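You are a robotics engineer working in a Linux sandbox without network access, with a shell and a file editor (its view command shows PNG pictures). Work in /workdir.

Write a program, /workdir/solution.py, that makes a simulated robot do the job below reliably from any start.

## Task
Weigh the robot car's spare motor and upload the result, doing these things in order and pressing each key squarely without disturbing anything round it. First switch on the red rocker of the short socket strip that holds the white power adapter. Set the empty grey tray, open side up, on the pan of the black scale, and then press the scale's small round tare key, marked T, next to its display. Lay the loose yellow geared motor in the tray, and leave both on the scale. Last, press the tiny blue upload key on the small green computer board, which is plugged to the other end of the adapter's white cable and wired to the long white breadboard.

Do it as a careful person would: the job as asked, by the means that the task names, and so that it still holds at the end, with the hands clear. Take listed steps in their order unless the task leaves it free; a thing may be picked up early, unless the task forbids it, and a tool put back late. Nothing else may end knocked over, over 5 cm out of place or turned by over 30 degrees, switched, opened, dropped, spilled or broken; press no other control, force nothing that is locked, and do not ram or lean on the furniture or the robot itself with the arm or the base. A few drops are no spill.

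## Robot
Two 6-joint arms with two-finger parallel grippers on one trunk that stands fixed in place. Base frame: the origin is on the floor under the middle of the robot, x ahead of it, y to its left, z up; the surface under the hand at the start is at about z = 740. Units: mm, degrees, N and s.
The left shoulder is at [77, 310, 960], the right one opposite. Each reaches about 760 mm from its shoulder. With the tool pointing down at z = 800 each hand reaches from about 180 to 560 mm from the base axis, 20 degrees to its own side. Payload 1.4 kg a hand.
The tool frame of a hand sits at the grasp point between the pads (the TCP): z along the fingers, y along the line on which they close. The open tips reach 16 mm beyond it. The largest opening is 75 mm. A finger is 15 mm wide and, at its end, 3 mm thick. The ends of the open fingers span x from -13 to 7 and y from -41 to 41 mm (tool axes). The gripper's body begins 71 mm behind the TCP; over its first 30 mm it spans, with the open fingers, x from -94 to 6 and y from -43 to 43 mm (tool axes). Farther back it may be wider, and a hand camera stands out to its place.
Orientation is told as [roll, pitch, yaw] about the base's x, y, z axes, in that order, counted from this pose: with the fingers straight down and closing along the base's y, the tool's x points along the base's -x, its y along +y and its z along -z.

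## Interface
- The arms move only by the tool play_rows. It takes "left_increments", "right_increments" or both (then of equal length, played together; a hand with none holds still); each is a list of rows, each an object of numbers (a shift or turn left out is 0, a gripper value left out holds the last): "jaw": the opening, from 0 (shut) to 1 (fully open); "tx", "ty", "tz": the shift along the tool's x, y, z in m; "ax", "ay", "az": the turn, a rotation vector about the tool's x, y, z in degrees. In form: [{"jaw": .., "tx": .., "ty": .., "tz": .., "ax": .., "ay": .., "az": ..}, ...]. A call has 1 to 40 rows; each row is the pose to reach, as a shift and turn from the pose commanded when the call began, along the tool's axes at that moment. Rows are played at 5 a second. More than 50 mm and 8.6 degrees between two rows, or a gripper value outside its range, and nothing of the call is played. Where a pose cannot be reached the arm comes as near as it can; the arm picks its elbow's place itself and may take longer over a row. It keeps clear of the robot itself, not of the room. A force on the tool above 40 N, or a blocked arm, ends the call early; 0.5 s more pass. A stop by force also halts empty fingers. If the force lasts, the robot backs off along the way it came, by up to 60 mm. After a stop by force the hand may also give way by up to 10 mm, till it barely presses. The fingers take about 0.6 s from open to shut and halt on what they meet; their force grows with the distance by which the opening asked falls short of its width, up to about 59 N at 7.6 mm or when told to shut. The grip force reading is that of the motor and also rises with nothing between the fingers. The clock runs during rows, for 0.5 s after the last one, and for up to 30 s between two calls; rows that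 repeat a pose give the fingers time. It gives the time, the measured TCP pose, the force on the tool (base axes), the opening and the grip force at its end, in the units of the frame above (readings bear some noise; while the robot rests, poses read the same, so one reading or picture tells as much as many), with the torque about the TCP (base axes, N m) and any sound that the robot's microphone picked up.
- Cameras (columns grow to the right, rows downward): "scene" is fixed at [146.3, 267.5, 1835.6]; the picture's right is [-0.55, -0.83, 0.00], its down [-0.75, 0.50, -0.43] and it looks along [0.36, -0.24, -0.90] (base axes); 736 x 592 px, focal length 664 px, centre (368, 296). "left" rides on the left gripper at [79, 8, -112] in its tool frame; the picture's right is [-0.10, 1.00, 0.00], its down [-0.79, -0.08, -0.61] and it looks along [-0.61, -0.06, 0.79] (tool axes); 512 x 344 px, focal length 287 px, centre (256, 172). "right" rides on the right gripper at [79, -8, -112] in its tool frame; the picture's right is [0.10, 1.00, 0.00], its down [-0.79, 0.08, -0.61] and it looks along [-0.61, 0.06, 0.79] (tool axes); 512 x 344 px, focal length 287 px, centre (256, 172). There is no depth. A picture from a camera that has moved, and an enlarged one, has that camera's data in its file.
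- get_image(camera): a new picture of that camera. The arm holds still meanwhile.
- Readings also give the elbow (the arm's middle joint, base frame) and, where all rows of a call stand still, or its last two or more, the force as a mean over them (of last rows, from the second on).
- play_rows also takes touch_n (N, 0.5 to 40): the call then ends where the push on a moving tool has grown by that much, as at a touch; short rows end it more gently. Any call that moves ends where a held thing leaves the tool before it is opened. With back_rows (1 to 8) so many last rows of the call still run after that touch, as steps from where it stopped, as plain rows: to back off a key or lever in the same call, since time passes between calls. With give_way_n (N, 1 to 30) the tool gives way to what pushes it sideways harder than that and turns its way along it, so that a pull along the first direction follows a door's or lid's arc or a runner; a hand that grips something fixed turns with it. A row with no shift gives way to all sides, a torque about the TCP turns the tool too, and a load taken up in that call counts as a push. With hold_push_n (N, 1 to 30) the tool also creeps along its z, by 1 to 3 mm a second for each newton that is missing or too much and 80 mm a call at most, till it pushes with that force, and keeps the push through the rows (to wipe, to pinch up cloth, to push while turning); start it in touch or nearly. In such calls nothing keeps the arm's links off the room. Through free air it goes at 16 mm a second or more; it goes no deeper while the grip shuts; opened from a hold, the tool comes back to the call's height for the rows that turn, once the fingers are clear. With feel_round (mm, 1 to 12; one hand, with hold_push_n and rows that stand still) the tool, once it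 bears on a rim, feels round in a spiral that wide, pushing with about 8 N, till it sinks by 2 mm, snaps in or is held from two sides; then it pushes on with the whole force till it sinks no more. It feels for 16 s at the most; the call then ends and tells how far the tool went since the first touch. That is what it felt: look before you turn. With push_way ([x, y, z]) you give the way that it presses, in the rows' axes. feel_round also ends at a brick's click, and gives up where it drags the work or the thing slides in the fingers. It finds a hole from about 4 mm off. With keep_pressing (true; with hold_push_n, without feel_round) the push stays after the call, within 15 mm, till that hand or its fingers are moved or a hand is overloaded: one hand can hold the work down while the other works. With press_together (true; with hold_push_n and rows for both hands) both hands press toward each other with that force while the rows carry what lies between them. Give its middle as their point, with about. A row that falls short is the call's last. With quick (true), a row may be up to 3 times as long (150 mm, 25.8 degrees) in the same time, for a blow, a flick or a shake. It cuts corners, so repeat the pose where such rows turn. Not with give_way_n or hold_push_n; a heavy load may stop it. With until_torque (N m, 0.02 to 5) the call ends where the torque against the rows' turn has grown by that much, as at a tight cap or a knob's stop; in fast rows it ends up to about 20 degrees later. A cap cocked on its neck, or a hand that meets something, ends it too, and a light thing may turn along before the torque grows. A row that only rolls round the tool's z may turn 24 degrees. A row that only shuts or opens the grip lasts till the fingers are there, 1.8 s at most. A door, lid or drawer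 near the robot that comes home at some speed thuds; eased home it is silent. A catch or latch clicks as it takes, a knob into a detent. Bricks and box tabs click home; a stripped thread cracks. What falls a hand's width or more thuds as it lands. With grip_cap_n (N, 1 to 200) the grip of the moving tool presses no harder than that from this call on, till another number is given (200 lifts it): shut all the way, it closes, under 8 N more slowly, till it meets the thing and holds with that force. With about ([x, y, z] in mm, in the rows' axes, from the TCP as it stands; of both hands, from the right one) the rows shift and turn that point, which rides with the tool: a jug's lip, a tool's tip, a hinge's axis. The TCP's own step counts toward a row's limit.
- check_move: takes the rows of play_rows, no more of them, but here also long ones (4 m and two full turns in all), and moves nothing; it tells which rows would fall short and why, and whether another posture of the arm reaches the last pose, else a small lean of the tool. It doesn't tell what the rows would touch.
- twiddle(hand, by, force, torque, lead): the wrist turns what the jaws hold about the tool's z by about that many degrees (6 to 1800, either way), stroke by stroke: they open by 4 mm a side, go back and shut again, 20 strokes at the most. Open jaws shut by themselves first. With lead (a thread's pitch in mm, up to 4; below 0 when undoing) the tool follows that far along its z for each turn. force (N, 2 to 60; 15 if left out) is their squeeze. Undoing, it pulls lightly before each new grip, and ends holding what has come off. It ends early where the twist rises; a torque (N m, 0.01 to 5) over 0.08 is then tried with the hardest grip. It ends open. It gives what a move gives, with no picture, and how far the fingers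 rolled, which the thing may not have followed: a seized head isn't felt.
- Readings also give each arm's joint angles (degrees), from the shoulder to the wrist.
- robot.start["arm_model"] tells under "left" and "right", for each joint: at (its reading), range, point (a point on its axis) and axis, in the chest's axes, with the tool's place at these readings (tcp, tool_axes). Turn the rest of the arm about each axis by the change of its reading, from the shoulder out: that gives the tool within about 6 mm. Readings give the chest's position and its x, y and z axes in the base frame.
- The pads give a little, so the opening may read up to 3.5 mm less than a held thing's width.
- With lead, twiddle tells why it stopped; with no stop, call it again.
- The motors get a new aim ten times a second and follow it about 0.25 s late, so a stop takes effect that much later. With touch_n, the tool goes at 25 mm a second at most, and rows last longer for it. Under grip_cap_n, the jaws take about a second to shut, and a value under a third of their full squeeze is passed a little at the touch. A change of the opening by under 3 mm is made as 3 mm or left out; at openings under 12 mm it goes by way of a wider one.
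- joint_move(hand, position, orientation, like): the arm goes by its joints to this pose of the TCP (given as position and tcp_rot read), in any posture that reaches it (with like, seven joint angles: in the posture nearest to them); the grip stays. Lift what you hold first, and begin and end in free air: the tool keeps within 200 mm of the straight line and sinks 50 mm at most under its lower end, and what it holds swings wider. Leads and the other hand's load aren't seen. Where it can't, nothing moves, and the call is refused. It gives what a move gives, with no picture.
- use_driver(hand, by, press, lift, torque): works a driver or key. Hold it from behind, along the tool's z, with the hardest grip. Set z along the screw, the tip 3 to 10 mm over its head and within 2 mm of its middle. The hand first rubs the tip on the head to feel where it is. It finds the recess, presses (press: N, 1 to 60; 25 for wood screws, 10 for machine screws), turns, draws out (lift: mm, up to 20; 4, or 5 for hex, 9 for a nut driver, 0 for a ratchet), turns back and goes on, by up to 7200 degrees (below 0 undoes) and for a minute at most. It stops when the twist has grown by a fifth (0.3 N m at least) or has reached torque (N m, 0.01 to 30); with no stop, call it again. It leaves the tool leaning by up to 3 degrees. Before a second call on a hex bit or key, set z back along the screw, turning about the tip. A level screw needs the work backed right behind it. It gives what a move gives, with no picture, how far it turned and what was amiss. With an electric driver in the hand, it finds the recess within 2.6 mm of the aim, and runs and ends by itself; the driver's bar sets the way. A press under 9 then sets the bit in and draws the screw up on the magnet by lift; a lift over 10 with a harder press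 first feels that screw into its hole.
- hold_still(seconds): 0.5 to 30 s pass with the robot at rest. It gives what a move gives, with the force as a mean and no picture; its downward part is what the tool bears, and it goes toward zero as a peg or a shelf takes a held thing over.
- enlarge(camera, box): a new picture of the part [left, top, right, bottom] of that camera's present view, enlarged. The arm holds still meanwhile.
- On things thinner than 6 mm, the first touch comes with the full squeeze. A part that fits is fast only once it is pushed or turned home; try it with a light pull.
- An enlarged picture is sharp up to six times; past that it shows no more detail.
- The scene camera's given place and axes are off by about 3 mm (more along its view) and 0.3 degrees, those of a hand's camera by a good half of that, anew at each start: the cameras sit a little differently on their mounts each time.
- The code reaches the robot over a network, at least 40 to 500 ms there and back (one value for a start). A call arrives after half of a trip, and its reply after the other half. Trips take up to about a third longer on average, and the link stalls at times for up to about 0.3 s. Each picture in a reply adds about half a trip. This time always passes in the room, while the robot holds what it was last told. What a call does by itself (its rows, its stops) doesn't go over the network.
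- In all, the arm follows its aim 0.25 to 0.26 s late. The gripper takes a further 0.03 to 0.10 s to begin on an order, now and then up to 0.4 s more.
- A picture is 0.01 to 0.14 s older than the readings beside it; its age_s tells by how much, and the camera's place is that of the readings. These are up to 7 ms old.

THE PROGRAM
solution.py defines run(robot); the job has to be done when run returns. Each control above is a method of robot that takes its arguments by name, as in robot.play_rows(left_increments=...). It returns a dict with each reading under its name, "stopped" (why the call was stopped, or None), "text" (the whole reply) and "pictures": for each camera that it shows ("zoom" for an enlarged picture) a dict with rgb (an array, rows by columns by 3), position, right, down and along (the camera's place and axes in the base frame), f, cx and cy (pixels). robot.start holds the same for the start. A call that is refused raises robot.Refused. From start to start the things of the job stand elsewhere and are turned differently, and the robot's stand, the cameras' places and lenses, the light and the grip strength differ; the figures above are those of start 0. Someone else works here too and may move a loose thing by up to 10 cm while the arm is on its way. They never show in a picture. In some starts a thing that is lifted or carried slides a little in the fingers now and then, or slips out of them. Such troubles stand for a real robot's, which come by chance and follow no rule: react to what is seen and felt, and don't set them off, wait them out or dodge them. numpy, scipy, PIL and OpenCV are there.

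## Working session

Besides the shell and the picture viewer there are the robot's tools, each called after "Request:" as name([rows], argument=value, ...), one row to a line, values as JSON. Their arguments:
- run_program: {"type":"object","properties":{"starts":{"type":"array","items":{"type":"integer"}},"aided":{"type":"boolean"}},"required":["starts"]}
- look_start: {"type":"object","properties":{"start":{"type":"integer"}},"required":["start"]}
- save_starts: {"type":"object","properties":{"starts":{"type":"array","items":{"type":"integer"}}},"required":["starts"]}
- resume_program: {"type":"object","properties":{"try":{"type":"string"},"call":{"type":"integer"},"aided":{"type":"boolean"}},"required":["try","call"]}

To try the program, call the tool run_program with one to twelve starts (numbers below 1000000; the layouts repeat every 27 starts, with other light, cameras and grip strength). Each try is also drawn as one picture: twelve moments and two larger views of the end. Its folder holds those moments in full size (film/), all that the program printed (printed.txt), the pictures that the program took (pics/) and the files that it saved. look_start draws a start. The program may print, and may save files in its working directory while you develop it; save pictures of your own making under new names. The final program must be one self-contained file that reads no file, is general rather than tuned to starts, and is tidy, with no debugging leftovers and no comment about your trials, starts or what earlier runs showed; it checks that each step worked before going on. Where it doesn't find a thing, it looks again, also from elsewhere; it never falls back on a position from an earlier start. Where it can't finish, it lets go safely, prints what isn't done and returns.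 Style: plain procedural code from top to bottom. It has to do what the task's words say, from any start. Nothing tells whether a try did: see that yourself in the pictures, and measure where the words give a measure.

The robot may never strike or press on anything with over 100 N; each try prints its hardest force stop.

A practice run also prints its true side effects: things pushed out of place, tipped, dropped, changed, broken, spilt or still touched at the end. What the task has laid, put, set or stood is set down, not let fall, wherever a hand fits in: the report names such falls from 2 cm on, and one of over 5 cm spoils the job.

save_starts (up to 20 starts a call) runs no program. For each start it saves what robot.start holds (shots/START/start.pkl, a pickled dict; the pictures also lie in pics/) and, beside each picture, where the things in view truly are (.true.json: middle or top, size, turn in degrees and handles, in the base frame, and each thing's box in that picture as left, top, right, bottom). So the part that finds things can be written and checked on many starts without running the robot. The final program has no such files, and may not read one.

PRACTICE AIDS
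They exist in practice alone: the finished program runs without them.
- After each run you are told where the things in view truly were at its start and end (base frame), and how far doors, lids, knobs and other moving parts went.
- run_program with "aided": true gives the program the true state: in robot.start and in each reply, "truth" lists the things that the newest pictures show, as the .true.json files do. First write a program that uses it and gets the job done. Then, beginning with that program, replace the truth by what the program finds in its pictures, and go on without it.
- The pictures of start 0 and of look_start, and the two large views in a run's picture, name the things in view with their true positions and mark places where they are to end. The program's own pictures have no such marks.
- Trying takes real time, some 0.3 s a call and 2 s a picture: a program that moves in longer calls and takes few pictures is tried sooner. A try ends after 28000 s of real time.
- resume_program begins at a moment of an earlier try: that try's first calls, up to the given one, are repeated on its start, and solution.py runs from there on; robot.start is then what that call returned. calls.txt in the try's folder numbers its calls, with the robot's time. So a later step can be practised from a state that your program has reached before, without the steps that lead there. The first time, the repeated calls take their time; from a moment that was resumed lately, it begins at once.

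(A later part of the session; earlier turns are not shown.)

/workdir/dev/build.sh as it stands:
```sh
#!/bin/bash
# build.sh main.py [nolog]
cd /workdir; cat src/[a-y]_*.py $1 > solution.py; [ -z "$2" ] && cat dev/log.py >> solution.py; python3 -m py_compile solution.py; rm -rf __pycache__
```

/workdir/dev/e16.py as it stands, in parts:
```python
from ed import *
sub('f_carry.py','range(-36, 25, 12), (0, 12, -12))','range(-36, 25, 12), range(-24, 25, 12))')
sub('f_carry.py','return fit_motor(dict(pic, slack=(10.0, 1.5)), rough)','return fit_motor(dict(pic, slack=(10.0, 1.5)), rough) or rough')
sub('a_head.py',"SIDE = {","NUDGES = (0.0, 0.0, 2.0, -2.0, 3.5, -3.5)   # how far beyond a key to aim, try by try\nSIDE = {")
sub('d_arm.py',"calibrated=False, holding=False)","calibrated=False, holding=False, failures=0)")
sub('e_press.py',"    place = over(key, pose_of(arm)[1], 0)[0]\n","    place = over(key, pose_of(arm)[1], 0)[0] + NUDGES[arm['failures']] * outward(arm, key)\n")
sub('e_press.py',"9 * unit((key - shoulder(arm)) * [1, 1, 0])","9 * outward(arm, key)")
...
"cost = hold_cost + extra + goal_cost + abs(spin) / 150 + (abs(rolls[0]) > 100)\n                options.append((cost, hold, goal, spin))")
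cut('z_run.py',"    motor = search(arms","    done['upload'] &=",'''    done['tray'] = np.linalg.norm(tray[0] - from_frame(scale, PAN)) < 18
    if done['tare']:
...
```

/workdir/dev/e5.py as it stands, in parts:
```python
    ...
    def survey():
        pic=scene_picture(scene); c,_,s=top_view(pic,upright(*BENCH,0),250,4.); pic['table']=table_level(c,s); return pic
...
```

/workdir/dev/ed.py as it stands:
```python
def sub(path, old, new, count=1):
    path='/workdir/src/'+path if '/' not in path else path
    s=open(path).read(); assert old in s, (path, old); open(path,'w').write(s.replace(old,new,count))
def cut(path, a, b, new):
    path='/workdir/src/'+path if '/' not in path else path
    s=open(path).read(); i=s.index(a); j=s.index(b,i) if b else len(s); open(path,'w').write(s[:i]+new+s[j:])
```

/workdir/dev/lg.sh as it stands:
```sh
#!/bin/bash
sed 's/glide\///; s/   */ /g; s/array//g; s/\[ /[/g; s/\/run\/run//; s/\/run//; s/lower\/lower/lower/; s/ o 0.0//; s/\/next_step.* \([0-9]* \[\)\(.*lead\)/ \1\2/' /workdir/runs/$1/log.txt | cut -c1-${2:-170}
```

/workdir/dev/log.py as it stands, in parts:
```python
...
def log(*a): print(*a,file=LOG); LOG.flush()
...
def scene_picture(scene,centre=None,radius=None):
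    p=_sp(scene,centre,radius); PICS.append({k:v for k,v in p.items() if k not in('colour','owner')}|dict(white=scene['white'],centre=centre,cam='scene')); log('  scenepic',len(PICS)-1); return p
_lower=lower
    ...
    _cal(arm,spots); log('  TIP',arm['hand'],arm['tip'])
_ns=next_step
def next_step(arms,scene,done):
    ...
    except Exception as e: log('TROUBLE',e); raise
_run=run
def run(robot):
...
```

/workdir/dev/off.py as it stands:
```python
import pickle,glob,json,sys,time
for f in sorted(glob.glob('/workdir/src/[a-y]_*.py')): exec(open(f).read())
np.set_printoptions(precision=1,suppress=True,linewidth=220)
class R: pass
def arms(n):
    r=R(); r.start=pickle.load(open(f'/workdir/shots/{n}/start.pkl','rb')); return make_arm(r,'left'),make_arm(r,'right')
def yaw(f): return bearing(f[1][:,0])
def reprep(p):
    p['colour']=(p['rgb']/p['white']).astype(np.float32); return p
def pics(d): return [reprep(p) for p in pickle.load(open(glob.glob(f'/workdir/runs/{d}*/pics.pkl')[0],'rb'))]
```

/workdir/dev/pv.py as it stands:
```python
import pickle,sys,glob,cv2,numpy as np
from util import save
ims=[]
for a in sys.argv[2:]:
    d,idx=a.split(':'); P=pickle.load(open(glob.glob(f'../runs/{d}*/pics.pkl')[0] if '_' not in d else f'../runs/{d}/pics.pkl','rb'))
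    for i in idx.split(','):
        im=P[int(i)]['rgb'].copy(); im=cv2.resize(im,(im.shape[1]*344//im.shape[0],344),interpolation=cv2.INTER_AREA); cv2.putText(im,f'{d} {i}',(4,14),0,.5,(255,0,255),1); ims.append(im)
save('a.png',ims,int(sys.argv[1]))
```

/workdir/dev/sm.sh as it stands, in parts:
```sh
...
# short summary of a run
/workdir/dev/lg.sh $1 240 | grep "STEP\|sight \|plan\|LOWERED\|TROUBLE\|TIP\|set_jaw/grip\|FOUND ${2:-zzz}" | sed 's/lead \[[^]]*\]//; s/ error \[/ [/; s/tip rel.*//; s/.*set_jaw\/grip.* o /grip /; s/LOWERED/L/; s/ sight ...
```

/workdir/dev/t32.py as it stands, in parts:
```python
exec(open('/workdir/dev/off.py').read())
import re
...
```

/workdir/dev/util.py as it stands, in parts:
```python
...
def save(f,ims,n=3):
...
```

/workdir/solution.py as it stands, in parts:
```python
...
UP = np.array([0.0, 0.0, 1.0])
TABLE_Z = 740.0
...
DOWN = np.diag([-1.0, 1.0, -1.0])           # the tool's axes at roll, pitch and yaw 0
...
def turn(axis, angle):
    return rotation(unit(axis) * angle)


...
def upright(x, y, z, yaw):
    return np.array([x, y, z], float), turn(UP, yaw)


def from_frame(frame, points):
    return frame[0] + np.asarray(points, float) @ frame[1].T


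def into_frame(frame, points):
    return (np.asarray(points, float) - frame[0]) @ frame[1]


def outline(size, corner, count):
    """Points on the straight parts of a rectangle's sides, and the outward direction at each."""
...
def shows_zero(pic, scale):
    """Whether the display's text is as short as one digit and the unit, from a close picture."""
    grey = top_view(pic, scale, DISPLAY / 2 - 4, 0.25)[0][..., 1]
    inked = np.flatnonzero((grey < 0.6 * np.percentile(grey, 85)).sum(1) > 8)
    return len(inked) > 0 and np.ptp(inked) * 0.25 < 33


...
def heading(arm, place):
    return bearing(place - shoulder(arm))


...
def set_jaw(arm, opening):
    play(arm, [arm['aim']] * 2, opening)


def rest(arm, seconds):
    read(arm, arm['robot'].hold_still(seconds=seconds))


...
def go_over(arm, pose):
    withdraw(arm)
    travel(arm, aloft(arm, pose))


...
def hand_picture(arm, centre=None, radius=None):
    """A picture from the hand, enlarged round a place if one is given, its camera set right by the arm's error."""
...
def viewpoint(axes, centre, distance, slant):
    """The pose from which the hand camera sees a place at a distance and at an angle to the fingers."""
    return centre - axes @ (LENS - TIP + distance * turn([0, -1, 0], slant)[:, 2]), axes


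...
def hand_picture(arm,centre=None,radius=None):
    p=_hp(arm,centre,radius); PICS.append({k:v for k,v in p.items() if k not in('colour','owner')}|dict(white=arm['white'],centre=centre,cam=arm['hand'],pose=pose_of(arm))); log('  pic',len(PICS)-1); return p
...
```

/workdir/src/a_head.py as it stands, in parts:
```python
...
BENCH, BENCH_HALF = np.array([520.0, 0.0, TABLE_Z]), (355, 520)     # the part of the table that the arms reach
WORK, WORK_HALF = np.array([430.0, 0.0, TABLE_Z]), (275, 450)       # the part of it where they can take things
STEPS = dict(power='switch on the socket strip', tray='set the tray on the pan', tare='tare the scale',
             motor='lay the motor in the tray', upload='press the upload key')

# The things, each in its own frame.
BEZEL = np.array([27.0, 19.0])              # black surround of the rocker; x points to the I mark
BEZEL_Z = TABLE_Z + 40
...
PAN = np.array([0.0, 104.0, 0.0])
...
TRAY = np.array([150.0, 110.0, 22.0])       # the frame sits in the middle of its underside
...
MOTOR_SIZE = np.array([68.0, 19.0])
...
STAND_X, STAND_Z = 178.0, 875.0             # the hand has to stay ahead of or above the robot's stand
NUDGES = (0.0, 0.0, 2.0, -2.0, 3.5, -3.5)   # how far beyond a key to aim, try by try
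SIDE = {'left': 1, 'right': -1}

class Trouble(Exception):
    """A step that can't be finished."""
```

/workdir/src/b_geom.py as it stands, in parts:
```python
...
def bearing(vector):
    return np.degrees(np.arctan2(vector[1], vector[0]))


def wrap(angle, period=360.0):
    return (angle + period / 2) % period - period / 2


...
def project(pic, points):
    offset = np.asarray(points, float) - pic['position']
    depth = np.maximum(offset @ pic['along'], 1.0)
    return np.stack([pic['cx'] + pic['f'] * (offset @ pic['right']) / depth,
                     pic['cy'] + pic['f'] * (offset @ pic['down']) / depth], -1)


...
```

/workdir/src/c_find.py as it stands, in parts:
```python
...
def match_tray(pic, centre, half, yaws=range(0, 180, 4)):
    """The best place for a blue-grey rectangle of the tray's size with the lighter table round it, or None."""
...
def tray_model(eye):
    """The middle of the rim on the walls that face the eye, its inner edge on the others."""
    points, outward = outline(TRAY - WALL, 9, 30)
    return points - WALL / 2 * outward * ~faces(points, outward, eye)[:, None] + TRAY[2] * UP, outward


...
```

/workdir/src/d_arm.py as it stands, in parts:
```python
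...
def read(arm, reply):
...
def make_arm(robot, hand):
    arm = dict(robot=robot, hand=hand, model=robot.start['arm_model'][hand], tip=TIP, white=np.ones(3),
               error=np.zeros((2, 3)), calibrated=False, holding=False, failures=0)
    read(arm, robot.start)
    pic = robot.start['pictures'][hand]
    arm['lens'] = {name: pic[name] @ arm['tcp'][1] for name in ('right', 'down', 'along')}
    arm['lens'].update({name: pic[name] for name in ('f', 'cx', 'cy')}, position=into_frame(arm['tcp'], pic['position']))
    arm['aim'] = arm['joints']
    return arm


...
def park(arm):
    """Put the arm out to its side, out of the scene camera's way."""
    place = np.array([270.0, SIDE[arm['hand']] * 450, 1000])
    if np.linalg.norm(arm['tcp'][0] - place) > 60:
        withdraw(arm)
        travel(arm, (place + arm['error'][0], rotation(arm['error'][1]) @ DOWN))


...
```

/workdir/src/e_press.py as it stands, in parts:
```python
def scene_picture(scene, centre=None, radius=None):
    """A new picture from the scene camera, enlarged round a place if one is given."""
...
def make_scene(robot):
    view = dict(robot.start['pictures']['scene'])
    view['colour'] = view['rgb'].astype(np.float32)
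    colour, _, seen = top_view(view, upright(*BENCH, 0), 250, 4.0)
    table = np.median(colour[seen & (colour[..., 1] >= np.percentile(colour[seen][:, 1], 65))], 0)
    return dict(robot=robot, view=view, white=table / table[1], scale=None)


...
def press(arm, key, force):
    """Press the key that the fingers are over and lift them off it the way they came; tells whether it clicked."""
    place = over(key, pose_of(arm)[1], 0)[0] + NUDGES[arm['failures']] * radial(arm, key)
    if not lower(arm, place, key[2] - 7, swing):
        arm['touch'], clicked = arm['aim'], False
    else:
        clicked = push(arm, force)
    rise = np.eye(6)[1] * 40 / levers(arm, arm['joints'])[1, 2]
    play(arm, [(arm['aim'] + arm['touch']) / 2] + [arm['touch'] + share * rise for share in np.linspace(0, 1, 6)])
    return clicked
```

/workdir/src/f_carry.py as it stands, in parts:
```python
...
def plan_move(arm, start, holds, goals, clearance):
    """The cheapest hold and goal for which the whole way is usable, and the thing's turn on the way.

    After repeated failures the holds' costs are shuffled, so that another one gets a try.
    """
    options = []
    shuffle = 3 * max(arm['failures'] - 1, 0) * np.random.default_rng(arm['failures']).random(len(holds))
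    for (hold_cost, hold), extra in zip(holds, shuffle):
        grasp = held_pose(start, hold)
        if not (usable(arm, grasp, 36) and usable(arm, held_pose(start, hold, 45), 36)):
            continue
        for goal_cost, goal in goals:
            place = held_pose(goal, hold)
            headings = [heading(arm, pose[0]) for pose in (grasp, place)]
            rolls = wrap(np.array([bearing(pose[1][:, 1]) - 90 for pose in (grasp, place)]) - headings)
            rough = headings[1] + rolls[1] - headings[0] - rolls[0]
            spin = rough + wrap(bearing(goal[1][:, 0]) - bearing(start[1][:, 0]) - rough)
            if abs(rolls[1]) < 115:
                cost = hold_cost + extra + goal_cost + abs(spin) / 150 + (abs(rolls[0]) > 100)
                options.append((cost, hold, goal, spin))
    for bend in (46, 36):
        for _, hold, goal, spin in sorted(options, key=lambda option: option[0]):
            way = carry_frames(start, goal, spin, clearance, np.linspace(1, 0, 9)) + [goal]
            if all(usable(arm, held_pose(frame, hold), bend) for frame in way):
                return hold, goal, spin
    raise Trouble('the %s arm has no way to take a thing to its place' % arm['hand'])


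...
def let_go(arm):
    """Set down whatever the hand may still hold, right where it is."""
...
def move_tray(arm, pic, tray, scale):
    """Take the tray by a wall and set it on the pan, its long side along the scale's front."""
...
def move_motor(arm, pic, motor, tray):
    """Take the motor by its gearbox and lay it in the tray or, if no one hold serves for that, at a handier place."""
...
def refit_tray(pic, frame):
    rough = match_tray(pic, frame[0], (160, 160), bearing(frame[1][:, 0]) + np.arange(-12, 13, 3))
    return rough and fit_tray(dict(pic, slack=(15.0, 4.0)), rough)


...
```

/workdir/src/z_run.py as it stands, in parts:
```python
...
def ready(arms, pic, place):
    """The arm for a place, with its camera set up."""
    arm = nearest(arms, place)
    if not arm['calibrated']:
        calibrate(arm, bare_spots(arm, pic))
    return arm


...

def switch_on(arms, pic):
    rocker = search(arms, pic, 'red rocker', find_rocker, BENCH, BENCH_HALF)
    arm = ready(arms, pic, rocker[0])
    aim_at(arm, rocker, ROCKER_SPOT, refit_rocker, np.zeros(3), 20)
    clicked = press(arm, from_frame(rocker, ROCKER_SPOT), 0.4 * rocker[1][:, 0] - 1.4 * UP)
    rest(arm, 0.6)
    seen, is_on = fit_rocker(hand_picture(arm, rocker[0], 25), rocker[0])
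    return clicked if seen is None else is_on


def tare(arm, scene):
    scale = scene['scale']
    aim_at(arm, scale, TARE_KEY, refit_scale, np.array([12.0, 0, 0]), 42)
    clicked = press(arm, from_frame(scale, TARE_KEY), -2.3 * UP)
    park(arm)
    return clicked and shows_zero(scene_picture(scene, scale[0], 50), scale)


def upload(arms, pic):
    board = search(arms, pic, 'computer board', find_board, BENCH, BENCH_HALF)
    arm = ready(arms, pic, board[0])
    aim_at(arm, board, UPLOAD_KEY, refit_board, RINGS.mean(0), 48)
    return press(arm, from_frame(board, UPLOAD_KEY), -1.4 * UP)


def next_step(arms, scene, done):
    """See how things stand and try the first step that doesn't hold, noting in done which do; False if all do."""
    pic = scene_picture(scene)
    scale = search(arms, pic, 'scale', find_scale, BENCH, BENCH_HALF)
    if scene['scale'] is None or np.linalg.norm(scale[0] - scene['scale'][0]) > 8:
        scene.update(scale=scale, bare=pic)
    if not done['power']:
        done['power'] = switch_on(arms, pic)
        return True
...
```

```bash
cd /workdir/dev && cat > e17.py <<'EOF'
from ed import *
sub('a_head.py',"NUDGES = (0.0, 0.0, 2.0, -2.0, 3.5, -3.5)   # how far beyond a key to aim, try by try\n","")
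sub('a_head.py',"\n# The things, each","TRIES = 8                                   # how often a step is tried at most\nNUDGES = (0, 0, 2, -2, 1, -1, 3.5, -3.5)    # how far beyond a key to aim, try by try\n\n# The things, each")
sub('d_arm.py',"failures=0)","tries=0)")
sub('e_press.py',"arm['failures']","arm['tries']")
sub('f_carry.py',"3 * max(arm['failures'] - 1, 0) * np.random.default_rng(arm['failures'])","2 * max(arm['tries'] - 2, 0) * np.random.default_rng(arm['tries'])")
cut('z_run.py',"def next_step",None,'''def survey(arms, scene, done):
    """See how things stand, note their frames in scene and, in done, which steps hold.  Returns the picture."""
    pic = scene_picture(scene)
    scale = search(arms, pic, 'scale', find_scale, BENCH, BENCH_HALF)
    if scene['scale'] is None or np.linalg.norm(scale[0] - scene['scale'][0]) > 8:
        scene.update(scale=scale, bare=pic)
    if done['power']:
        scene['tray'] = search(arms, pic, 'tray', find_tray, WORK, WORK_HALF)
        done['tray'] = np.linalg.norm(scene['tray'][0] - from_frame(scale, PAN)) < 18
    if done['tare']:
        scene['motor'] = search(arms, pic, 'motor', find_motor, WORK, WORK_HALF)
        corners = into_frame(scene['tray'], from_frame(scene['motor'], outline(MOTOR_SIZE, 3, 2)[0]))
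        done['motor'] = np.all(np.abs(corners[:, :2]) < TRAY[:2] / 2)
        done['tare'] = done['tray'] or done['motor']
    done['upload'] &= done['tray'] and done['motor']
    return pic


def try_step(arms, scene, pic, step):
    """Try a step; tells whether it is known to be done.  The next survey tells where moved things have got to."""
    if step == 'power':
        return switch_on(arms, pic)
    if step == 'upload':
        return upload(arms, scene, pic)
    arm = ready(arms, pic, scene['scale'][0])
    if step == 'tare':
        return tare(arm, scene)
    if step == 'tray':
        move_tray(arm, pic, scene['tray'], scene['scale'])
    else:
        move_motor(arm, pic, scene['motor'], scene['tray'])
    return False


def clear(arms):
    """Empty the hands and put both arms out of the way."""
    for arm in arms:
        let_go(arm)
        park(arm)


def run(robot):
    arms = [make_arm(robot, hand) for hand in SIDE]
    scene = make_scene(robot)
    done, tries = dict.fromkeys(STEPS, False), dict.fromkeys(STEPS, 0)
    step = 'power'
    while tries[step] <= TRIES:
        try:
            clear(arms)
            pic = survey(arms, scene, done)
            if all(done.values()):
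                print('The motor is weighed and the result uploaded.')
                return
            step = next(step for step in STEPS if not done[step])
            if tries[step] < TRIES:
                for arm in arms:
                    arm['tries'] = tries[step]
                done[step] = try_step(arms, scene, pic, step)
        except (Trouble, robot.Refused, ValueError, IndexError) as trouble:
            print('Trouble:', trouble)
        tries[step] += 1
    print('Not done:', '; '.join(words for step, words in STEPS.items() if not done[step]) or 'the last check')
''')
sub('z_run.py','''def upload(arms, pic):
''','''def upload(arms, scene, pic):
    if shows_zero(scene_picture(scene, scene['scale'][0], 50), scene['scale']):
        raise Trouble('the scale shows no weight')
''')
cut('/workdir/dev/log.py','_ns=next_step','_run=run','''_ns=try_step
def try_step(arms,scene,pic,step):
    log('STEP',step)
    try: return _ns(arms,scene,pic,step)
    except Exception as e: log('TROUBLE',repr(e)); raise
''')
EOF
python3 e17.py; sed -i 's/next_step/try_step/' lg.sh
cat > hack_search.py <<'EOF'

# ---- dev: the scene camera fails once for each thing
BLIND={'scale':1,'red rocker':1,'tray':1,'motor':1,'computer board':1}
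_s2=search
def search(arms,pic,name,find,*a):
    def f(scene,p,*b):
        if p['owner'] is scene and BLIND[name]>0:
            BLIND[name]-=1; log('  BLIND',name); return None
        return find(scene,p,*b)
    return _s2(arms,pic,name,f,*a)
EOF
./build.sh src/z_run.py; cat hack_search.py >> ../solution.py
```

```text
(no output)
```

Request:
run_program(starts=[24], aided=true)

```text
start 24: the program ran to its end; ended at 375 s after 335 calls; force stops 0; side effects: none; picture: runs/028_start24/film.png
truly, at the start (base frame, mm): short socket rail switch middle [619.0, 285.0, 784.0], turned to -12.0 degrees (shut -12.0, open 12.0); grey recycling tray middle [289.0, 18.0, 751.0], turned 172.0 degrees; kitchen scale pan top [540.0, -2.0, 758.0], turned 0.0 degrees; kitchen scale tare button middle [595.0, -106.0, 759.0], slid to -0.0 (shut 0.0, open 2.0); geared motor middle [362.0, -200.0, 751.0], turned -158.0 degrees; grey recycling tray floor top [289.0, 18.0, 742.0], turned 172.0 degrees; marker pen middle [430.0, -290.0, 749.0], turned -70.0 degrees; kitchen scale middle [540.0, -20.0, 749.0], turned 0.0 degrees; pliers middle [427.0, -470.0, 748.0], turned -98.0 degrees
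truly, at the end (base frame, mm): short socket rail switch middle [621.0, 285.0, 784.0], turned to 12.0 degrees (shut -12.0, open 12.0); grey recycling tray middle [550.0, -10.0, 769.0], turned 10.0 degrees; kitchen scale pan top [540.0, -2.0, 758.0], turned 0.0 degrees; kitchen scale tare button middle [595.0, -106.0, 759.0], slid to -0.0 (shut 0.0, open 2.0); geared motor middle [550.0, -20.0, 773.0], turned 148.0 degrees; grey recycling tray floor top [550.0, -10.0, 760.0], turned 10.0 degrees; pliers middle [427.0, -470.0, 748.0], turned -98.0 degrees; marker pen middle [430.0, -290.0, 749.0], turned -70.0 degrees; insulating tape middle [490.0, -640.0, 749.0], turned -90.0 degrees; empty tape core middle [435.0, -705.0, 749.0], turned -90.0 degrees
truly, parts that move: short socket rail switch turns from -12 (shut) to 12 (open) degrees: -12 at the start, -12 to 12 on the way, 12 at the end; kitchen scale tare button slides from 0 (shut) to 2 (open) mm: -0 at the start, -0 to 2 on the way, -0 at the end; upload button slides from 0 (shut) to 1 (open) mm: -0 at the start, -0 to 1 on the way, -0 at the end
Trouble: the left hand camera got no steady sight of a key
Trouble: the right hand camera does not find a thing where it was seen
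The motor is weighed and the result uploaded.
```

```bash
cd /workdir && dev/lg.sh 028_start24 200 | grep "BLIND\|FOUND\|STEP\|TROUBLE\|travel\|sight \| pic" | sed 's/lead.*//; s/tip rel.*//' | sed 's/\(travel \[[^]]*\]\).*/\1/' | tr '\n' '|' | cut -c1-4200
```

```text
1.5 r travel [272.5 -452.4 999. ]| BLIND scale|3.2 r travel [351. -131.1 917.5]| pic 1|9.8 r travel [297.6 -311.1 926.6]| pic 2|14.3 r travel [460.3 -312.3 930. ]| pic 3|18.5 r travel [623.5 -312.6 929.1]| pic 4|22.5 r travel [303.1 -130. 925.4]| pic 5|26.4 r travel [475.6 -122.2 931.5]| pic 6|30.4 r travel [271.3 -452.1 998.6]| FOUND scale [542.2 -103. 759.6] 2|STEP power| BLIND red rocker|31.5 r travel [296.8 -310.6 926.9]| pic 7|35.4 r travel [460.1 -311.9 930.3]| pic 8|39.5 r travel [624.9 -312. 929.4]| pic 9|43.4 r travel [303.6 -129.8 924.8]| pic 10|47.3 r travel [476.6 -121.5 931. ]| pic 11|51.8 r travel [583.2 -138. 933. ]| pic 12|55.7 l travel [372.8 214.1 917. ]| pic 13|60.4 r travel [270.1 -451.4 1000.6]|63.4 l travel [306.9 129.4 925. ]| pic 14|67.5 l travel [474.8 122.1 931.1]| pic 15|72.0 l travel [582.9 138.8 932.9]| pic 16|76.0 l travel [297. 310.5 926.7]| pic 17|79.9 l travel [459. 313.6 929.6]| pic 18| pic 19|83.8 l travel [272.9 452.1 1000.5]| FOUND red rocker [615.5 288. 777.7] -177|85.4 l travel [607.6 288.3 918. ]| pic 20| sight None error [0. 0. 0. 0. 0. 0.] | pic 21| sight None error [0. 0. 0. 0. 0. 0.] | pic 22| sight None error [0. 0. 0. 0. 0. 0.] | pic 23| sight None error [0. 0. 0. 0. 0. 0.] | pic 24| sight None error [0. 0. 0. 0. 0. 0.] | pic 25| sight None error [0. 0. 0. 0. 0. 0.] | pic 26| sight None error [0. 0. 0. 0. 0. 0.] | pic 27| sight None error [0. 0. 0. 0. 0. 0.] |TROUBLE Trouble('the left hand camera got no steady sight of a key')|106.6 l travel [273. 451.1 998.8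]| FOUND scale [544.9 -108.4 758. ] 0|STEP power| FOUND red rocker [623.5 281.1 780. ] 0|108.7 l travel [628.3 281.5 918.7]| pic 30| sight 5.4 error [1.7 -4.4 2.6 -0.4 -1.3 -2.1] | pic 31| sight 1.2 error [1.4 -5.4 1.9 0.1 -1.6 -2. ] | pic 32| pic 33|138.0 l travel [273.6 445. 1000.7]| FOUND scale [544.9 -108.4 758. ] 0| BLIND tray|139.5 r travel [246.4 -274.9 927.2]| pic 35|143.6 r travel [380.9 -272.2 929. ]| pic 36|148.1 r travel [507.9 -271.7 931.2]| pic 37|152.5 r travel [257.1 -121.3 926.5]| pic 38|157.2 r travel [269.5 -451.3 996.6]| FOUND tray [310. 40. 740.] 84|STEP tray|159.0 r travel [518.9 -97. 920.2]| pic 39| sight 0.6 error [-0.5 -0.1 -0.2 -0.2 0.4 0.1] |167.1 r travel [236.9 100.7 910.3]| pic 40| sight None error [-0.5 -0.1 -0.2 -0.2 0.4 0.1] | pic 41| sight None error [-0.5 -0.1 -0.2 -0.2 0.4 0.1] | pic 42| sight None error [-0.5 -0.1 -0.2 -0.2 0.4 0.1] |TROUBLE Trouble('the right hand camera does not find a thing where it was seen')|177.6 r travel [272.2 -452.9 998.3]| FOUND scale [544.9 -108.4 758. ] 0| FOUND tray [295. 17.5 740. ] 172|STEP tray|180.8 r travel [541.1 -86. 919.5]| pic 44| sight 0.5 error [-0.2 0. 0.1 -0.2 0.5 0.1] |187.8 r travel [338.7 -38.7 910.7]| pic 45| sight 7.0 error [4.1 -5.5 -0.4 -1.2 0.2 -2.2] | pic 46| sight 2.2 error [4.6 -7.6 -0.8 -1.4 0. -2.6] | pic 47| sight 4.1 error [7.6 -10.2 -1.2 -1.4 0.5 -2.4] | pic 48| pic 49|242.3 r travel [272.4 -452.4 998.3]| FOUND scale [544.8 -108.4 758. ] 0| FOUND tray [547.5 -10. 758. ] 12|STEP tare|245.4 r travel [596.8 -95.5 921.3]| pic 51| sight 1.2 error [0.4 -0.9 -0.4 0. 0.8 0.2] | pic 52| sight 0.4 error [0.6 -1.3 -0.4 0.3 0.9 0.2] | pic 53|276.9 r travel [271.1 -452.8 998.7]| FOUND scale [544.9 -108.4 758. ] 0| FOUND tray [547.5 -10. 758. ] 12| BLIND motor|279.9 r travel [247.2 -275.4 928.2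]| pic 56|284.3 r travel [268.7 -451.3 999.3]| FOUND motor [356.9 -199.2 740. ] -66|STEP motor|289.2 r travel [366.6 -213.8 919.2]| pic 57| sight 7.8 error [-4.6 -5.4 3.5 1. 1.2 0.8] | pic 58| sight 0.8 error [-4.9 -5.8 2.9 1.8 1.7 0.8] | pic 59| pic 60|334.1 r travel [271.9 -451.4 1000.3]| FOUND scale [544.8 -108.4 758. ] 0| FOUND tray [555. -10. 758.] 12| FOUND motor [553.7 -24.8 760. ] -122|STEP upload| BLIND computer board|337.4 r travel [296.9 -310.1 926.7]| pic 64|341.4 r travel [460.1 -311.8 930.4]| pic 65| pic 66|345.5 r travel [270. -451.2 1000.5]| FOUND computer board [690.9 -268.4 741.7] -52|347.0 r travel [686.6 -256.3 919.1]| pic 67| sight 11.6 error [-4.8 7.3 -7.7 0.7 1.2 1.1] | pic 68| sight 1.8 error [-5. 6.4 -6.1 -0.1 1. 0.6] | pic 69|373.1 r travel [264.5 -443.5 994. ]| FOUND scale [544.9 -108.4 758. ] 0| FOUND tray [552.5 -10. 758. ] 1
```

```bash
cd /workdir/dev && python3 pv.py 3 028_start24:18,19,38
```

```text
(no output)
```

View /workdir/dev/a.png

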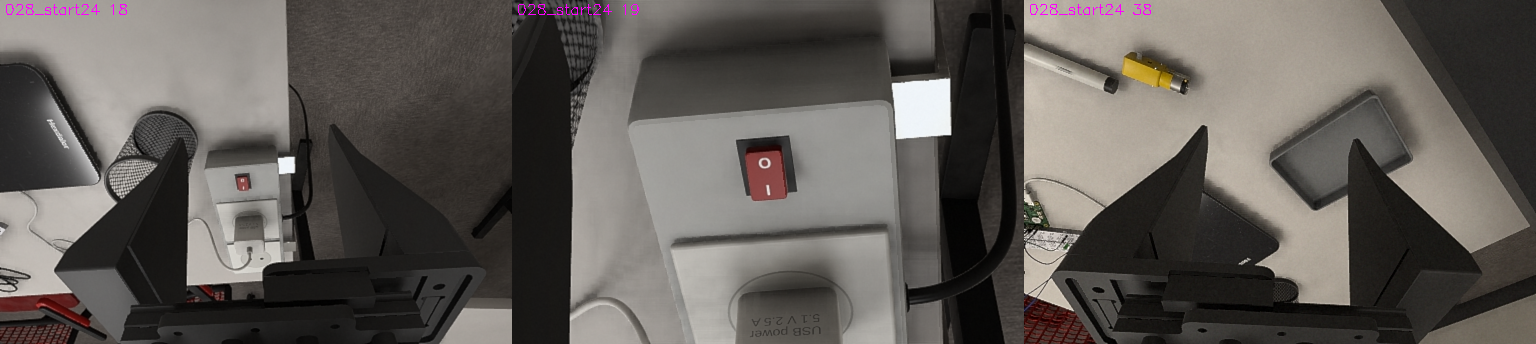

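```bash
cd /workdir/dev && cat > e18.py <<'EOF'
from ed import *
cut('z_run.py','def search(','def switch_on','''def look_down(arms, pic, place):
    """A picture of a place on the table from the nearer hand."""
    arm = ready(arms, pic, place)
    for other in arms:
        if other is not arm:
            park(other)
    go_over(arm, viewpoint(turn(UP, heading(arm, place) + 90) @ DOWN, np.r_[place[:2], TABLE_Z], 340, 20))
    set_jaw(arm, 75)
    rest(arm, 0.7)
    return hand_picture(arm)


def search(arms, pic, name, find, centre, half):
    """A thing's frame.  If the scene picture doesn't show it, the hands look over the table place by place."""
    scene = pic['owner']
    frame = find(scene, pic, centre, half)
    lookouts = [centre + [x * half[0], y * half[1], 0] for y in (-0.6, -0.2, 0.2, 0.6) for x in (-0.5, 0.0, 0.5)]
    while frame is None and lookouts:
        place = lookouts.pop(0)
        glimpse = find(scene, look_down(arms, pic, place), place, (170, 170))
        if glimpse is not None:
            place = np.r_[glimpse[0][:2], TABLE_Z]
            frame = find(scene, look_down(arms, pic, place), place, (170, 170))
    for arm in arms:
        park(arm)
    if frame is None:
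        raise Trouble('the %s was not found' % name)
    return frame


''')
EOF
python3 e18.py
cat > hack_drop.py <<'EOF'

# ---- dev: let go of things in mid-carry
DROPS={'tray':[DT],'motor':[DM]}
_carry=carry
def carry(arm,start,hold,goal,spin,clearance):
    kind='tray' if arm['opening']<8 else 'motor'
    if not DROPS[kind]: return _carry(arm,start,hold,goal,spin,clearance)
    left=DROPS[kind].pop(0); d=np.linalg.norm((goal[0]-start[0])[:2]); share=max(0.1,1-left/d)
    g=upright(*(start[0]+share*(goal[0]-start[0])),0)
    _carry(arm,start,hold,g,spin*share,clearance)
    set_jaw(arm,arm['opening']+14); arm['holding']=False
    raise Trouble('dev drop')
EOF
./build.sh src/z_run.py; sed 's/DT/105/; s/DM/92/' hack_drop.py >> ../solution.py
```

```text
(no output)
```

Request:
run_program(starts=[0,4,8], aided=true)

```text
start 0: the program ran to its end; ended at 327 s after 261 calls; force stops 0; side effects: none; picture: runs/029_start0/film.png
truly, at the start (base frame, mm): short socket rail switch middle [619.0, 235.0, 784.0], turned to -12.0 degrees (shut -12.0, open 12.0); grey recycling tray middle [258.0, 19.0, 751.0], turned 112.0 degrees; kitchen scale pan top [540.0, -52.0, 758.0], turned 0.0 degrees; kitchen scale tare button middle [595.0, -156.0, 759.0], slid to -0.0 (shut 0.0, open 2.0); geared motor middle [371.0, -171.0, 751.0], turned -18.0 degrees; grey recycling tray floor top [258.0, 19.0, 742.0], turned 112.0 degrees; marker pen middle [430.0, -340.0, 749.0], turned -70.0 degrees; kitchen scale middle [540.0, -70.0, 749.0], turned 0.0 degrees; pen pot middle [570.0, 140.0, 789.0], turned -90.0 degrees
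truly, at the end (base frame, mm): short socket rail switch middle [621.0, 235.0, 784.0], turned to 12.0 degrees (shut -12.0, open 12.0); grey recycling tray middle [543.0, -47.0, 769.0], turned 1.0 degrees; kitchen scale pan top [540.0, -52.0, 758.0], turned 0.0 degrees; kitchen scale tare button middle [595.0, -156.0, 759.0], slid to -0.0 (shut 0.0, open 2.0); geared motor middle [513.0, -53.0, 773.0], turned 45.0 degrees; grey recycling tray floor top [543.0, -47.0, 760.0], turned 1.0 degrees; pliers middle [427.0, -520.0, 748.0], turned -98.0 degrees; marker pen middle [430.0, -340.0, 749.0], turned -70.0 degrees; insulating tape middle [490.0, -690.0, 749.0], turned -90.0 degrees; empty tape core middle [435.0, -755.0, 749.0], turned -90.0 degrees
truly, parts that move: short socket rail switch turns from -12 (shut) to 12 (open) degrees: -12 at the start, -12 to 12 on the way, 12 at the end; kitchen scale tare button slides from 0 (shut) to 2 (open) mm: -0 at the start, -0 to 2 on the way, -0 at the end; upload button slides from 0 (shut) to 1 (open) mm: -0 at the start, -0 to 1 on the way, -0 at the end
Trouble: dev drop
Trouble: the right hand camera does not find a thing where it was seen
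Trouble: dev drop
The motor is weighed and the result uploaded.

start 4: the program ran to its end; ended at 569 s after 418 calls; force stops 0; side effects: none; picture: runs/029_start4/film.png
truly, at the start (base frame, mm): short socket rail switch middle [619.0, 235.0, 784.0], turned to -12.0 degrees (shut -12.0, open 12.0); grey recycling tray middle [351.0, -79.0, 751.0], turned 12.0 degrees; kitchen scale pan top [540.0, -52.0, 758.0], turned 0.0 degrees; kitchen scale tare button middle [595.0, -156.0, 759.0], slid to -0.0 (shut 0.0, open 2.0); geared motor middle [404.0, -240.0, 751.0], turned 82.0 degrees; grey recycling tray floor top [351.0, -79.0, 742.0], turned 12.0 degrees; marker pen middle [430.0, -340.0, 749.0], turned -70.0 degrees; kitchen scale middle [540.0, -70.0, 749.0], turned 0.0 degrees
truly, at the end (base frame, mm): short socket rail switch middle [621.0, 235.0, 784.0], turned to 12.0 degrees (shut -12.0, open 12.0); grey recycling tray middle [543.0, -52.0, 769.0], turned 0.0 degrees; kitchen scale pan top [540.0, -52.0, 758.0], turned 0.0 degrees; kitchen scale tare button middle [595.0, -156.0, 759.0], slid to -0.0 (shut 0.0, open 2.0); geared motor middle [511.0, -50.0, 773.0], turned 89.0 degrees; grey recycling tray floor top [543.0, -52.0, 760.0], turned 0.0 degrees; pliers middle [427.0, -520.0, 748.0], turned -98.0 degrees; marker pen middle [430.0, -340.0, 749.0], turned -70.0 degrees; insulating tape middle [490.0, -690.0, 749.0], turned -90.0 degrees; empty tape core middle [435.0, -755.0, 749.0], turned -90.0 degrees
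truly, parts that move: short socket rail switch turns from -12 (shut) to 12 (open) degrees: -12 at the start, -12 to 12 on the way, 12 at the end; kitchen scale tare button slides from 0 (shut) to 2 (open) mm: -0 at the start, -0 to 2 on the way, -0 at the end; upload button slides from 0 (shut) to 1 (open) mm: -0 at the start, -0 to -0 on the way, -0 at the end
Trouble: the right hand camera does not find a thing where it was seen
Trouble: the fingers did not shut on what was expected
Trouble: the right hand camera does not find a thing where it was seen
Trouble: dev drop
Trouble: dev drop
Trouble: the right hand camera does not find a thing where it was seen
Trouble: the right hand camera does not find a thing where it was seen
Trouble: the right hand camera does not find a thing where it was seen
Trouble: the right hand camera does not find a thing where it was seen
Trouble: the right hand camera does not find a thing where it was seen
Trouble: the right hand camera does not find a thing where it was seen
Not done: lay the motor in the tray; press the upload key

start 8: the program ran to its end; ended at 399 s after 285 calls; force stops 0; side effects: none; picture: runs/029_start8/film.png
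truly, at the start (base frame, mm): short socket rail switch middle [619.0, 235.0, 784.0], turned to -12.0 degrees (shut -12.0, open 12.0); grey recycling tray middle [331.0, 38.0, 751.0], turned 31.0 degrees; kitchen scale pan top [540.0, -52.0, 758.0], turned 0.0 degrees; kitchen scale tare button middle [595.0, -156.0, 759.0], slid to -0.0 (shut 0.0, open 2.0); geared motor middle [311.0, -321.0, 751.0], turned -57.0 degrees; grey recycling tray floor top [331.0, 38.0, 742.0], turned 31.0 degrees; marker pen middle [430.0, -340.0, 749.0], turned -70.0 degrees; kitchen scale middle [540.0, -70.0, 749.0], turned 0.0 degrees; pliers middle [427.0, -520.0, 748.0], turned -98.0 degrees
truly, at the end (base frame, mm): short socket rail switch middle [621.0, 235.0, 784.0], turned to 12.0 degrees (shut -12.0, open 12.0); grey recycling tray middle [544.0, -57.0, 769.0], turned 0.0 degrees; kitchen scale pan top [540.0, -52.0, 758.0], turned 0.0 degrees; kitchen scale tare button middle [595.0, -156.0, 759.0], slid to -0.0 (shut 0.0, open 2.0); geared motor middle [520.0, -63.0, 773.0], turned 15.0 degrees; grey recycling tray floor top [544.0, -57.0, 760.0], turned 0.0 degrees; pliers middle [427.0, -520.0, 748.0], turned -98.0 degrees; marker pen middle [430.0, -340.0, 749.0], turned -70.0 degrees; insulating tape middle [490.0, -690.0, 749.0], turned -90.0 degrees; empty tape core middle [435.0, -755.0, 749.0], turned -90.0 degrees
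truly, parts that move: short socket rail switch turns from -12 (shut) to 12 (open) degrees: -12 at the start, -12 to 12 on the way, 12 at the end; kitchen scale tare button slides from 0 (shut) to 2 (open) mm: -0 at the start, -0 to 2 on the way, -0 at the end; upload button slides from 0 (shut) to 1 (open) mm: -0 at the start, -0 to 1 on the way, -0 at the end
Trouble: dev drop
Trouble: the fingers did not shut on what was expected
Trouble: dev drop
The motor is weighed and the result uploaded.
```

```bash
cd /workdir && for s in 0 4 8; do echo == $s; dev/lg.sh 029_start$s 240 | grep "STEP\|sight \|plan\|LOWERED\|TROUBLE\|set_jaw/grip\|FOUND \(tray\|motor\)\| pic\|scenepic" | awk '/STEP tray/{c=1} c' | sed 's/ error \[.*//; s/.*set_jaw\/grip.* o /grip /; s/LOWERED/L/; s/ sight/s/; s/plan.*hold., /plan/; s/.goal.*//; s/[()\x27,]//g; s/TROUBLE Trouble\(.\{22\}\).*/T \1/; s/FOUND//; s/scenepic/S/; s/ pic/p/' | tr '\n' '|' | sed 's/STEP/\n/g; s/  */ /g' | head -9 | cut -c1-420; echo; done
```

```text
== 0

 tray|p 8|p 9|s 8.6|p 10|s 1.5| plan[-0. -53.5 6. ] y [0. 1. 0.] z [0.2 -0. -1. ] |p 11|s 8.5|p 12|s 0.7|p 13|s 2.3| L False [-1.2 -0.7 0. ]|p 14|grip 2.2 |TROUBLE Troubledev drop| S 15| tray [440. -27.5 756. ] 40|
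 tray|p 16|s 1.2| plan[-73.5 0. 6. ] y [-1. 0. 0.] z [0. 0. -1.] | L False [-0.9 -1. -1. ]|p 17|grip 2.2 | L True [0.7 0.7 0.4]|p 18| S 19| tray [535. -42.5 758. ] 0|
 tare|p 20|s 5.3|p 21|s 0.4| L True [-1.3 0.1 -3.1]|p 22| S 23| S 24| tray [535. -42.5 758. ] 0| motor [368.8 -170.1 740. ] 73|
 motor| plan[3. 0. 5.] y [0. 1. 0.] z [0. 0. -1.] |p 25|s None|p 26|s None|p 27|s None|T the right hand camera | S 28| tray [535. -42.5 758. ] 0| motor [381.5 -224.7 740. ] 79|
 motor| plan[3. 0. 5.] y [0. 1. 0.] z [0. 0. -1.] |p 29|s 7.6|p 30|s 1.9| L False [-1. -0.9 -1.3]|p 31|grip 17.6 |TROUBLE Troubledev drop| S 32| tray [535. -42.5 758. ] 0| S 33| motor [460.9 -120.6 760. ] 115|
 motor| plan[3. 0. 5.] y [0. 1. 0.] z [0. 0. -1.] |p 34|s None|p 35|s None|p 36|s 4.8| L False [2.2 -0.3 0.6]|p 37|grip 17.6 | L True [0.6 0.2 -2. ]|p 38| S 39| tray [535. -45. 758.] 0| S 40| motor [511.2 -53. 760. ] 135|
 upload| S 41| S 42|p 43|s 9.1|p 44|s 4.1| L True [-0.8 -0.4 -2.5]|p 45| S 46| tray [535. -45. 758.] 0| S 47| motor [511.1 -53.6 760. ] 132|

== 4

 tray|p 8|p 9|s 4.8| plan[-73.5 0. 6. ] y [-1. 0. 0.] z [0. 0. -1.] |p 10|s 18.6|p 11|s 9.8|p 12|s 4.6|p 13|s None|p 14|s 13.1|p 15|s 8.9|p 16|s 7.1|p 17|s 24.7|p 18|s None|T the right hand camera | S 19| tray [355. -82.5 740. ] 12|
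 tray|p 20|s 5.8|p 21|s 0.1| plan[-73.5 0. 6. ] y [-1. 0. 0.] z [0. 0. -1.] |p 22|s 3.2|p 23|s None|p 24|s 18.7|p 25|s 4.2| L False [-0.6 -0.5 -0.2]|p 26|136.7 r set_jaw/grip/move_tray/try_s 2 [-0.6 -0.8 -0.6] lead [0.11 0.36 0.22 -0.24 0.21 0.14] F [-1.2 -0.2 1.8] |grip 30.0 |T the fingers did not sh| S 27| tray [355. -82.5 740. ] 12|
 tray|p 28|s 22.0|p 29|s 2.2| plan[-73.5 0. 6. ] y [-1. 0. 0.] z [0. 0. -1.] |p 30|s 16.8|p 31|s 8.7|p 32|s 5.7|p 33|s 2.4|p 34|s None|p 35|s 11.8|p 36|s 27.3|p 37|s 20.8|p 38|s None|p 39|s 8.2|T the right hand camera | S 40| tray [355. -82.5 740. ] 12|
 tray|p 41|s 24.7|p 42|s 0.7| plan[-73.5 0. 6. ] y [-1. 0. 0.] z [0. 0.2 -1. ] |p 43|s 25.5|p 44|s 6.6|p 45|s 2.8|p 46|s 13.4|p 47|s None|p 48|s 10.7|p 49|s 2.7| L False [-1.3 -0.4 -2.1]|p 50|grip 1.8 |TROUBLE Troubledev drop| S 51| tray [427.5 -57.5 751.8] 0|
 tray|p 52|s 0.2| plan[-73.5 0. 6. ] y [-1. 0. 0.] z [0. 0.2 -1. ] | L False [-1.5 -1.2 -1.5]|p 53|grip 2.2 | L True [-0.4 -0.5 0.4]|p 54| S 55| tray [542.5 -52.5 758. ] 0|
 tare|p 56|s 0.6|p 57|s 1.5| L True [2.1 0.1 -3.3]|p 58| S 59| S 60| tray [542.5 -52.5 758. ] 0| motor [408.6 -242.9 740. ] 172|
 motor| plan[3. 0. 5.] y [-0. -1. 0.] z [-0.2 0. -1. ] |p 61|s 6.5|p 62|s 0.8| L False [-0.6 -0.4 0.1]|p 63|grip 17.5 |TROUBLE Troubledev drop| S 64| tray [542.5 -50. 758. ] 0| S 65| motor [469.7 -133. 760. ] 178|
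 motor| plan[3. 0. 5.] y [-0. -1. 0.] z [-0.2 0. -1. ] |p 66|s 8.0|p 67|s 1.3| L False [-0.7 -0.4 -0.4]|p 68|grip 17.5 | L True [-0.3 0.3 0.9]|p 69| S 70| tray [545. -50. 758.] 0| S 71| motor [498.4 -52.6 760. ] -1|

== 8

 tray|p 8|p 9|s 5.8|p 10|s 2.4| plan[-0. -53.5 6. ] y [0. 1. 0.] z [0.2 -0. -1. ] |p 11|s 6.4|p 12|s 1.2|p 13|s 1.6| L False [-0.4 -0.7 -0.1]|p 14|grip 2.4 |TROUBLE Troubledev drop| S 15| tray [440. -15. 754.] 12|
 tray|p 16|s 2.3| plan[-73.5 0. 6. ] y [-1. 0. 0.] z [0. 0. -1.] | L False [-1. -0.9 0. ]|p 17|137.1 r set_jaw/grip/move_tray/try_s 2 [-1. -1.3 -0.3] lead [0.05 0.65 0.26 -0.67 0.15 0.08] F [0. 0.1 1.6] |grip 30.0 |T the fingers did not sh| S 18| tray [360. -57.5 740. ] 0|
 tray|p 19|s 0.4| plan[-73.5 0. 6. ] y [-1. 0. 0.] z [0. 0. -1.] |p 20|s 6.3|p 21|s 1.3|p 22|s 3.5| L False [0.1 -0.6 0. ]|p 23|grip 2.4 | L True [1.4 -0.6 -2.3]|p 24| S 25| tray [542.5 -57.5 758. ] 0|
 tare|p 26|s 4.5|p 27|s 1.3| L True [-1.7 -1. -1.9]|p 28| S 29| S 30| tray [542.5 -57.5 758. ] 0| motor [311.6 -321.6 740. ] 34|
 motor| plan[3. 0. 5.] y [0. 1. 0.] z [0. 0. -1.] |p 31|s 9.2|p 32|s 0.9| L False [-1.7 0.1 0.4]|p 33|grip 17.6 |TROUBLE Troubledev drop| S 34| tray [540. -57.5 758. ] 0| S 35| motor [465. -133.6 760. ] 110|
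 motor| plan[3. 0. 5.] y [-0. -1. 0.] z [0. 0. -1.] |p 36|s 9.2|p 37|s 2.0| L False [0.2 -0.8 0.1]|p 38|grip 17.2 | L True [-0.2 1.3 -4.5]|p 39| S 40| tray [545. -57.5 758. ] 0| S 41| motor [519.4 -63.1 760. ] 106|
 upload| S 42| S 43|p 44|s 7.0|p 45|s 2.3| L True [1.7 1.1 -0.7]|p 46| S 47| tray [545. -57.5 758. ] 0| S 48| motor [519.4 -63.1 760. ] 106|
```

```bash
cd /workdir/dev && cat > t34.py <<'EOF'
exec(open('/workdir/dev/off.py').read())
from util import save
P=pics(sys.argv[1]); ims=[]
_fe=fit_edges
def fit_edges(*a,**k):
    global LAST
    LAST=_fe(*a,**k); return LAST
for i in map(int,sys.argv[2].split(',')):
    p=P[i]; fr=p['frame']; LAST=None; f=refit_tray(p,fr); im=p['rgb'].copy()
    rough=match_tray(p, fr[0], (160, 160), bearing(fr[1][:, 0]) + np.arange(-12, 13, 3))
    if rough:
        for q in project(p,from_frame(rough,tray_model(UP)[0]))[::3]: cv2.circle(im,(int((q[0]-.5)*16),int((q[1]-.5)*16)),14,(0,0,255),-1,cv2.LINE_AA,4)
    if LAST:
        g,good=LAST; print(i,f is not None,g[0]-fr[0],round(wrap(yaw(g)-yaw(fr),180),1),np.degrees(g[1][:2,2]),good.reshape(4,-1).sum(1))
        for q,k in zip(project(p,from_frame(g,tray_model(UP)[0])),good): cv2.circle(im,(int((q[0]-.5)*16),int((q[1]-.5)*16)),14,(0,255,0) if k else (255,0,0),-1,cv2.LINE_AA,4)
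    cv2.putText(im,str(i),(4,14),0,.5,(255,0,255),1); ims.append(im[:240])
save('a.png',ims,3)
EOF
python3 t34.py 029_start4 10,11,12,13,14,15,17,24,25
```

```text
10 True [-7.1 -7.6  8.4] -1.4 [-2.7  4.5] [ 4 30 30 14]
11 True [-2.7 -1.8  4. ] -0.6 [-2.3  1.7] [ 8 30 28 15]
12 True [-1.4  1.6 -0.5] -0.1 [-1.2 -0.3] [ 9 30 28 14]
13 False [ 18.9 -17.1   0. ] 1.7 [-0.8 -0.2] [20  0  0  2]
14 True [  2.5  -1.3 -11.4] -2.1 [-1.2 -0.6] [14 30  8 18]
15 True [-1.6  2.9  0.9] 3.1 [ 1.1 -5.1] [21 29 27  0]
17 True [ 11.8  13.7 -16.5] 2.8 [ 3.9 -2.1] [19 30 30  5]
24 True [-8.7 -6.8 15. ] -0.1 [ 0.4 -0.1] [22 29 28  0]
25 True [-2.3 -0.7  3.1] 0.2 [ 0.7 -0.1] [19 29 28  0]
```

View /workdir/dev/a.png

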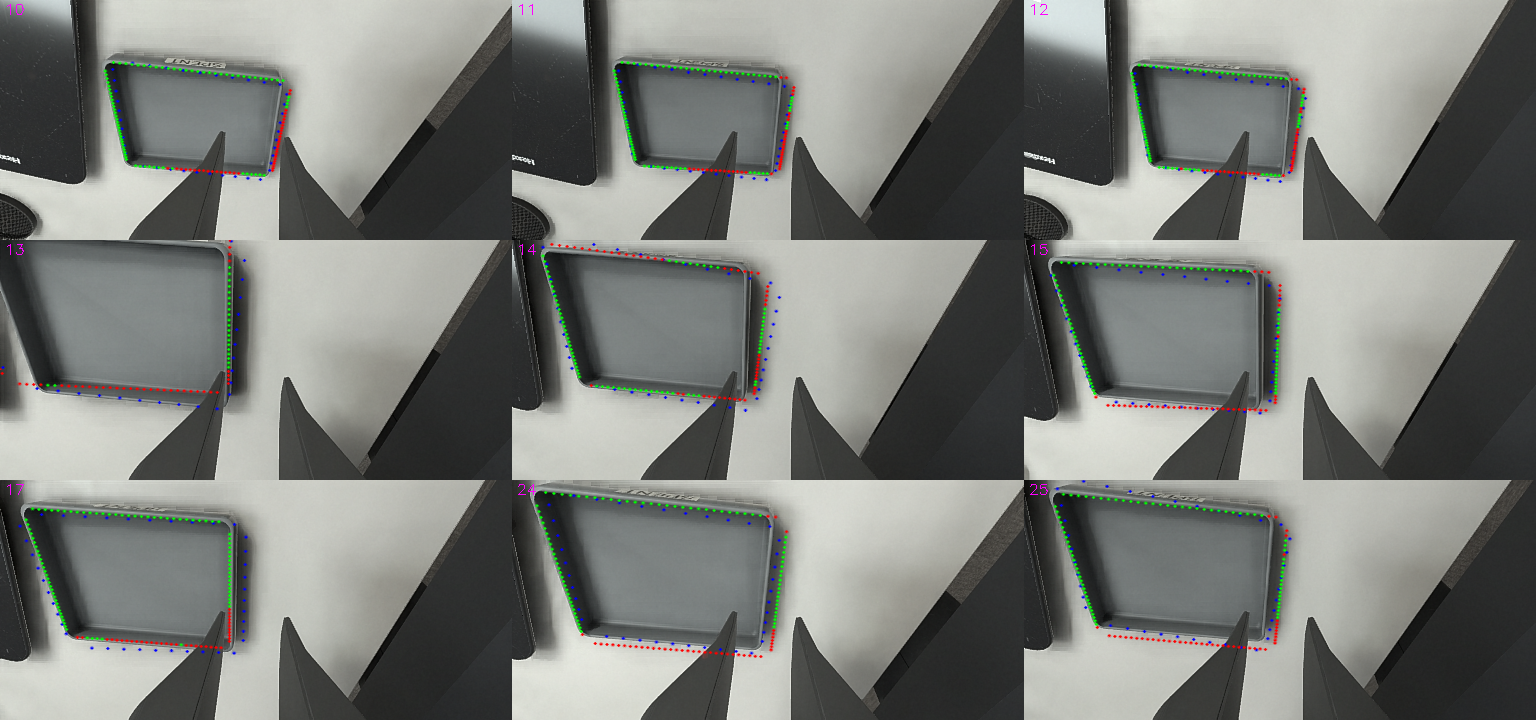

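```bash
cd /workdir/dev && cat > t35.py <<'EOF'
exec(open('/workdir/dev/off.py').read())
from util import save
ims=[]
for d,i in (('029_start4',15),('025_start14',11),('026_start10',12),('026_start7',10),('025_start28',12),('026_start15',11)):
    p=pics(d)[i]; c=cv2.GaussianBlur(p['colour'],(0,0),1.0); b=np.log((c[...,2]+3)/(c[...,0]+3))
    ims.append(cv2.resize(p['rgb'][:220,:],None,fx=.75,fy=.75,interpolation=cv2.INTER_AREA)); ims.append(cv2.resize(np.repeat(np.clip(100+b*1000,0,255).astype(np.uint8)[:220,:,None],3,2),None,fx=.75,fy=.75,interpolation=cv2.INTER_AREA))
save('a.png',ims,4)
EOF
python3 t35.py
```

```text
(no output)
```

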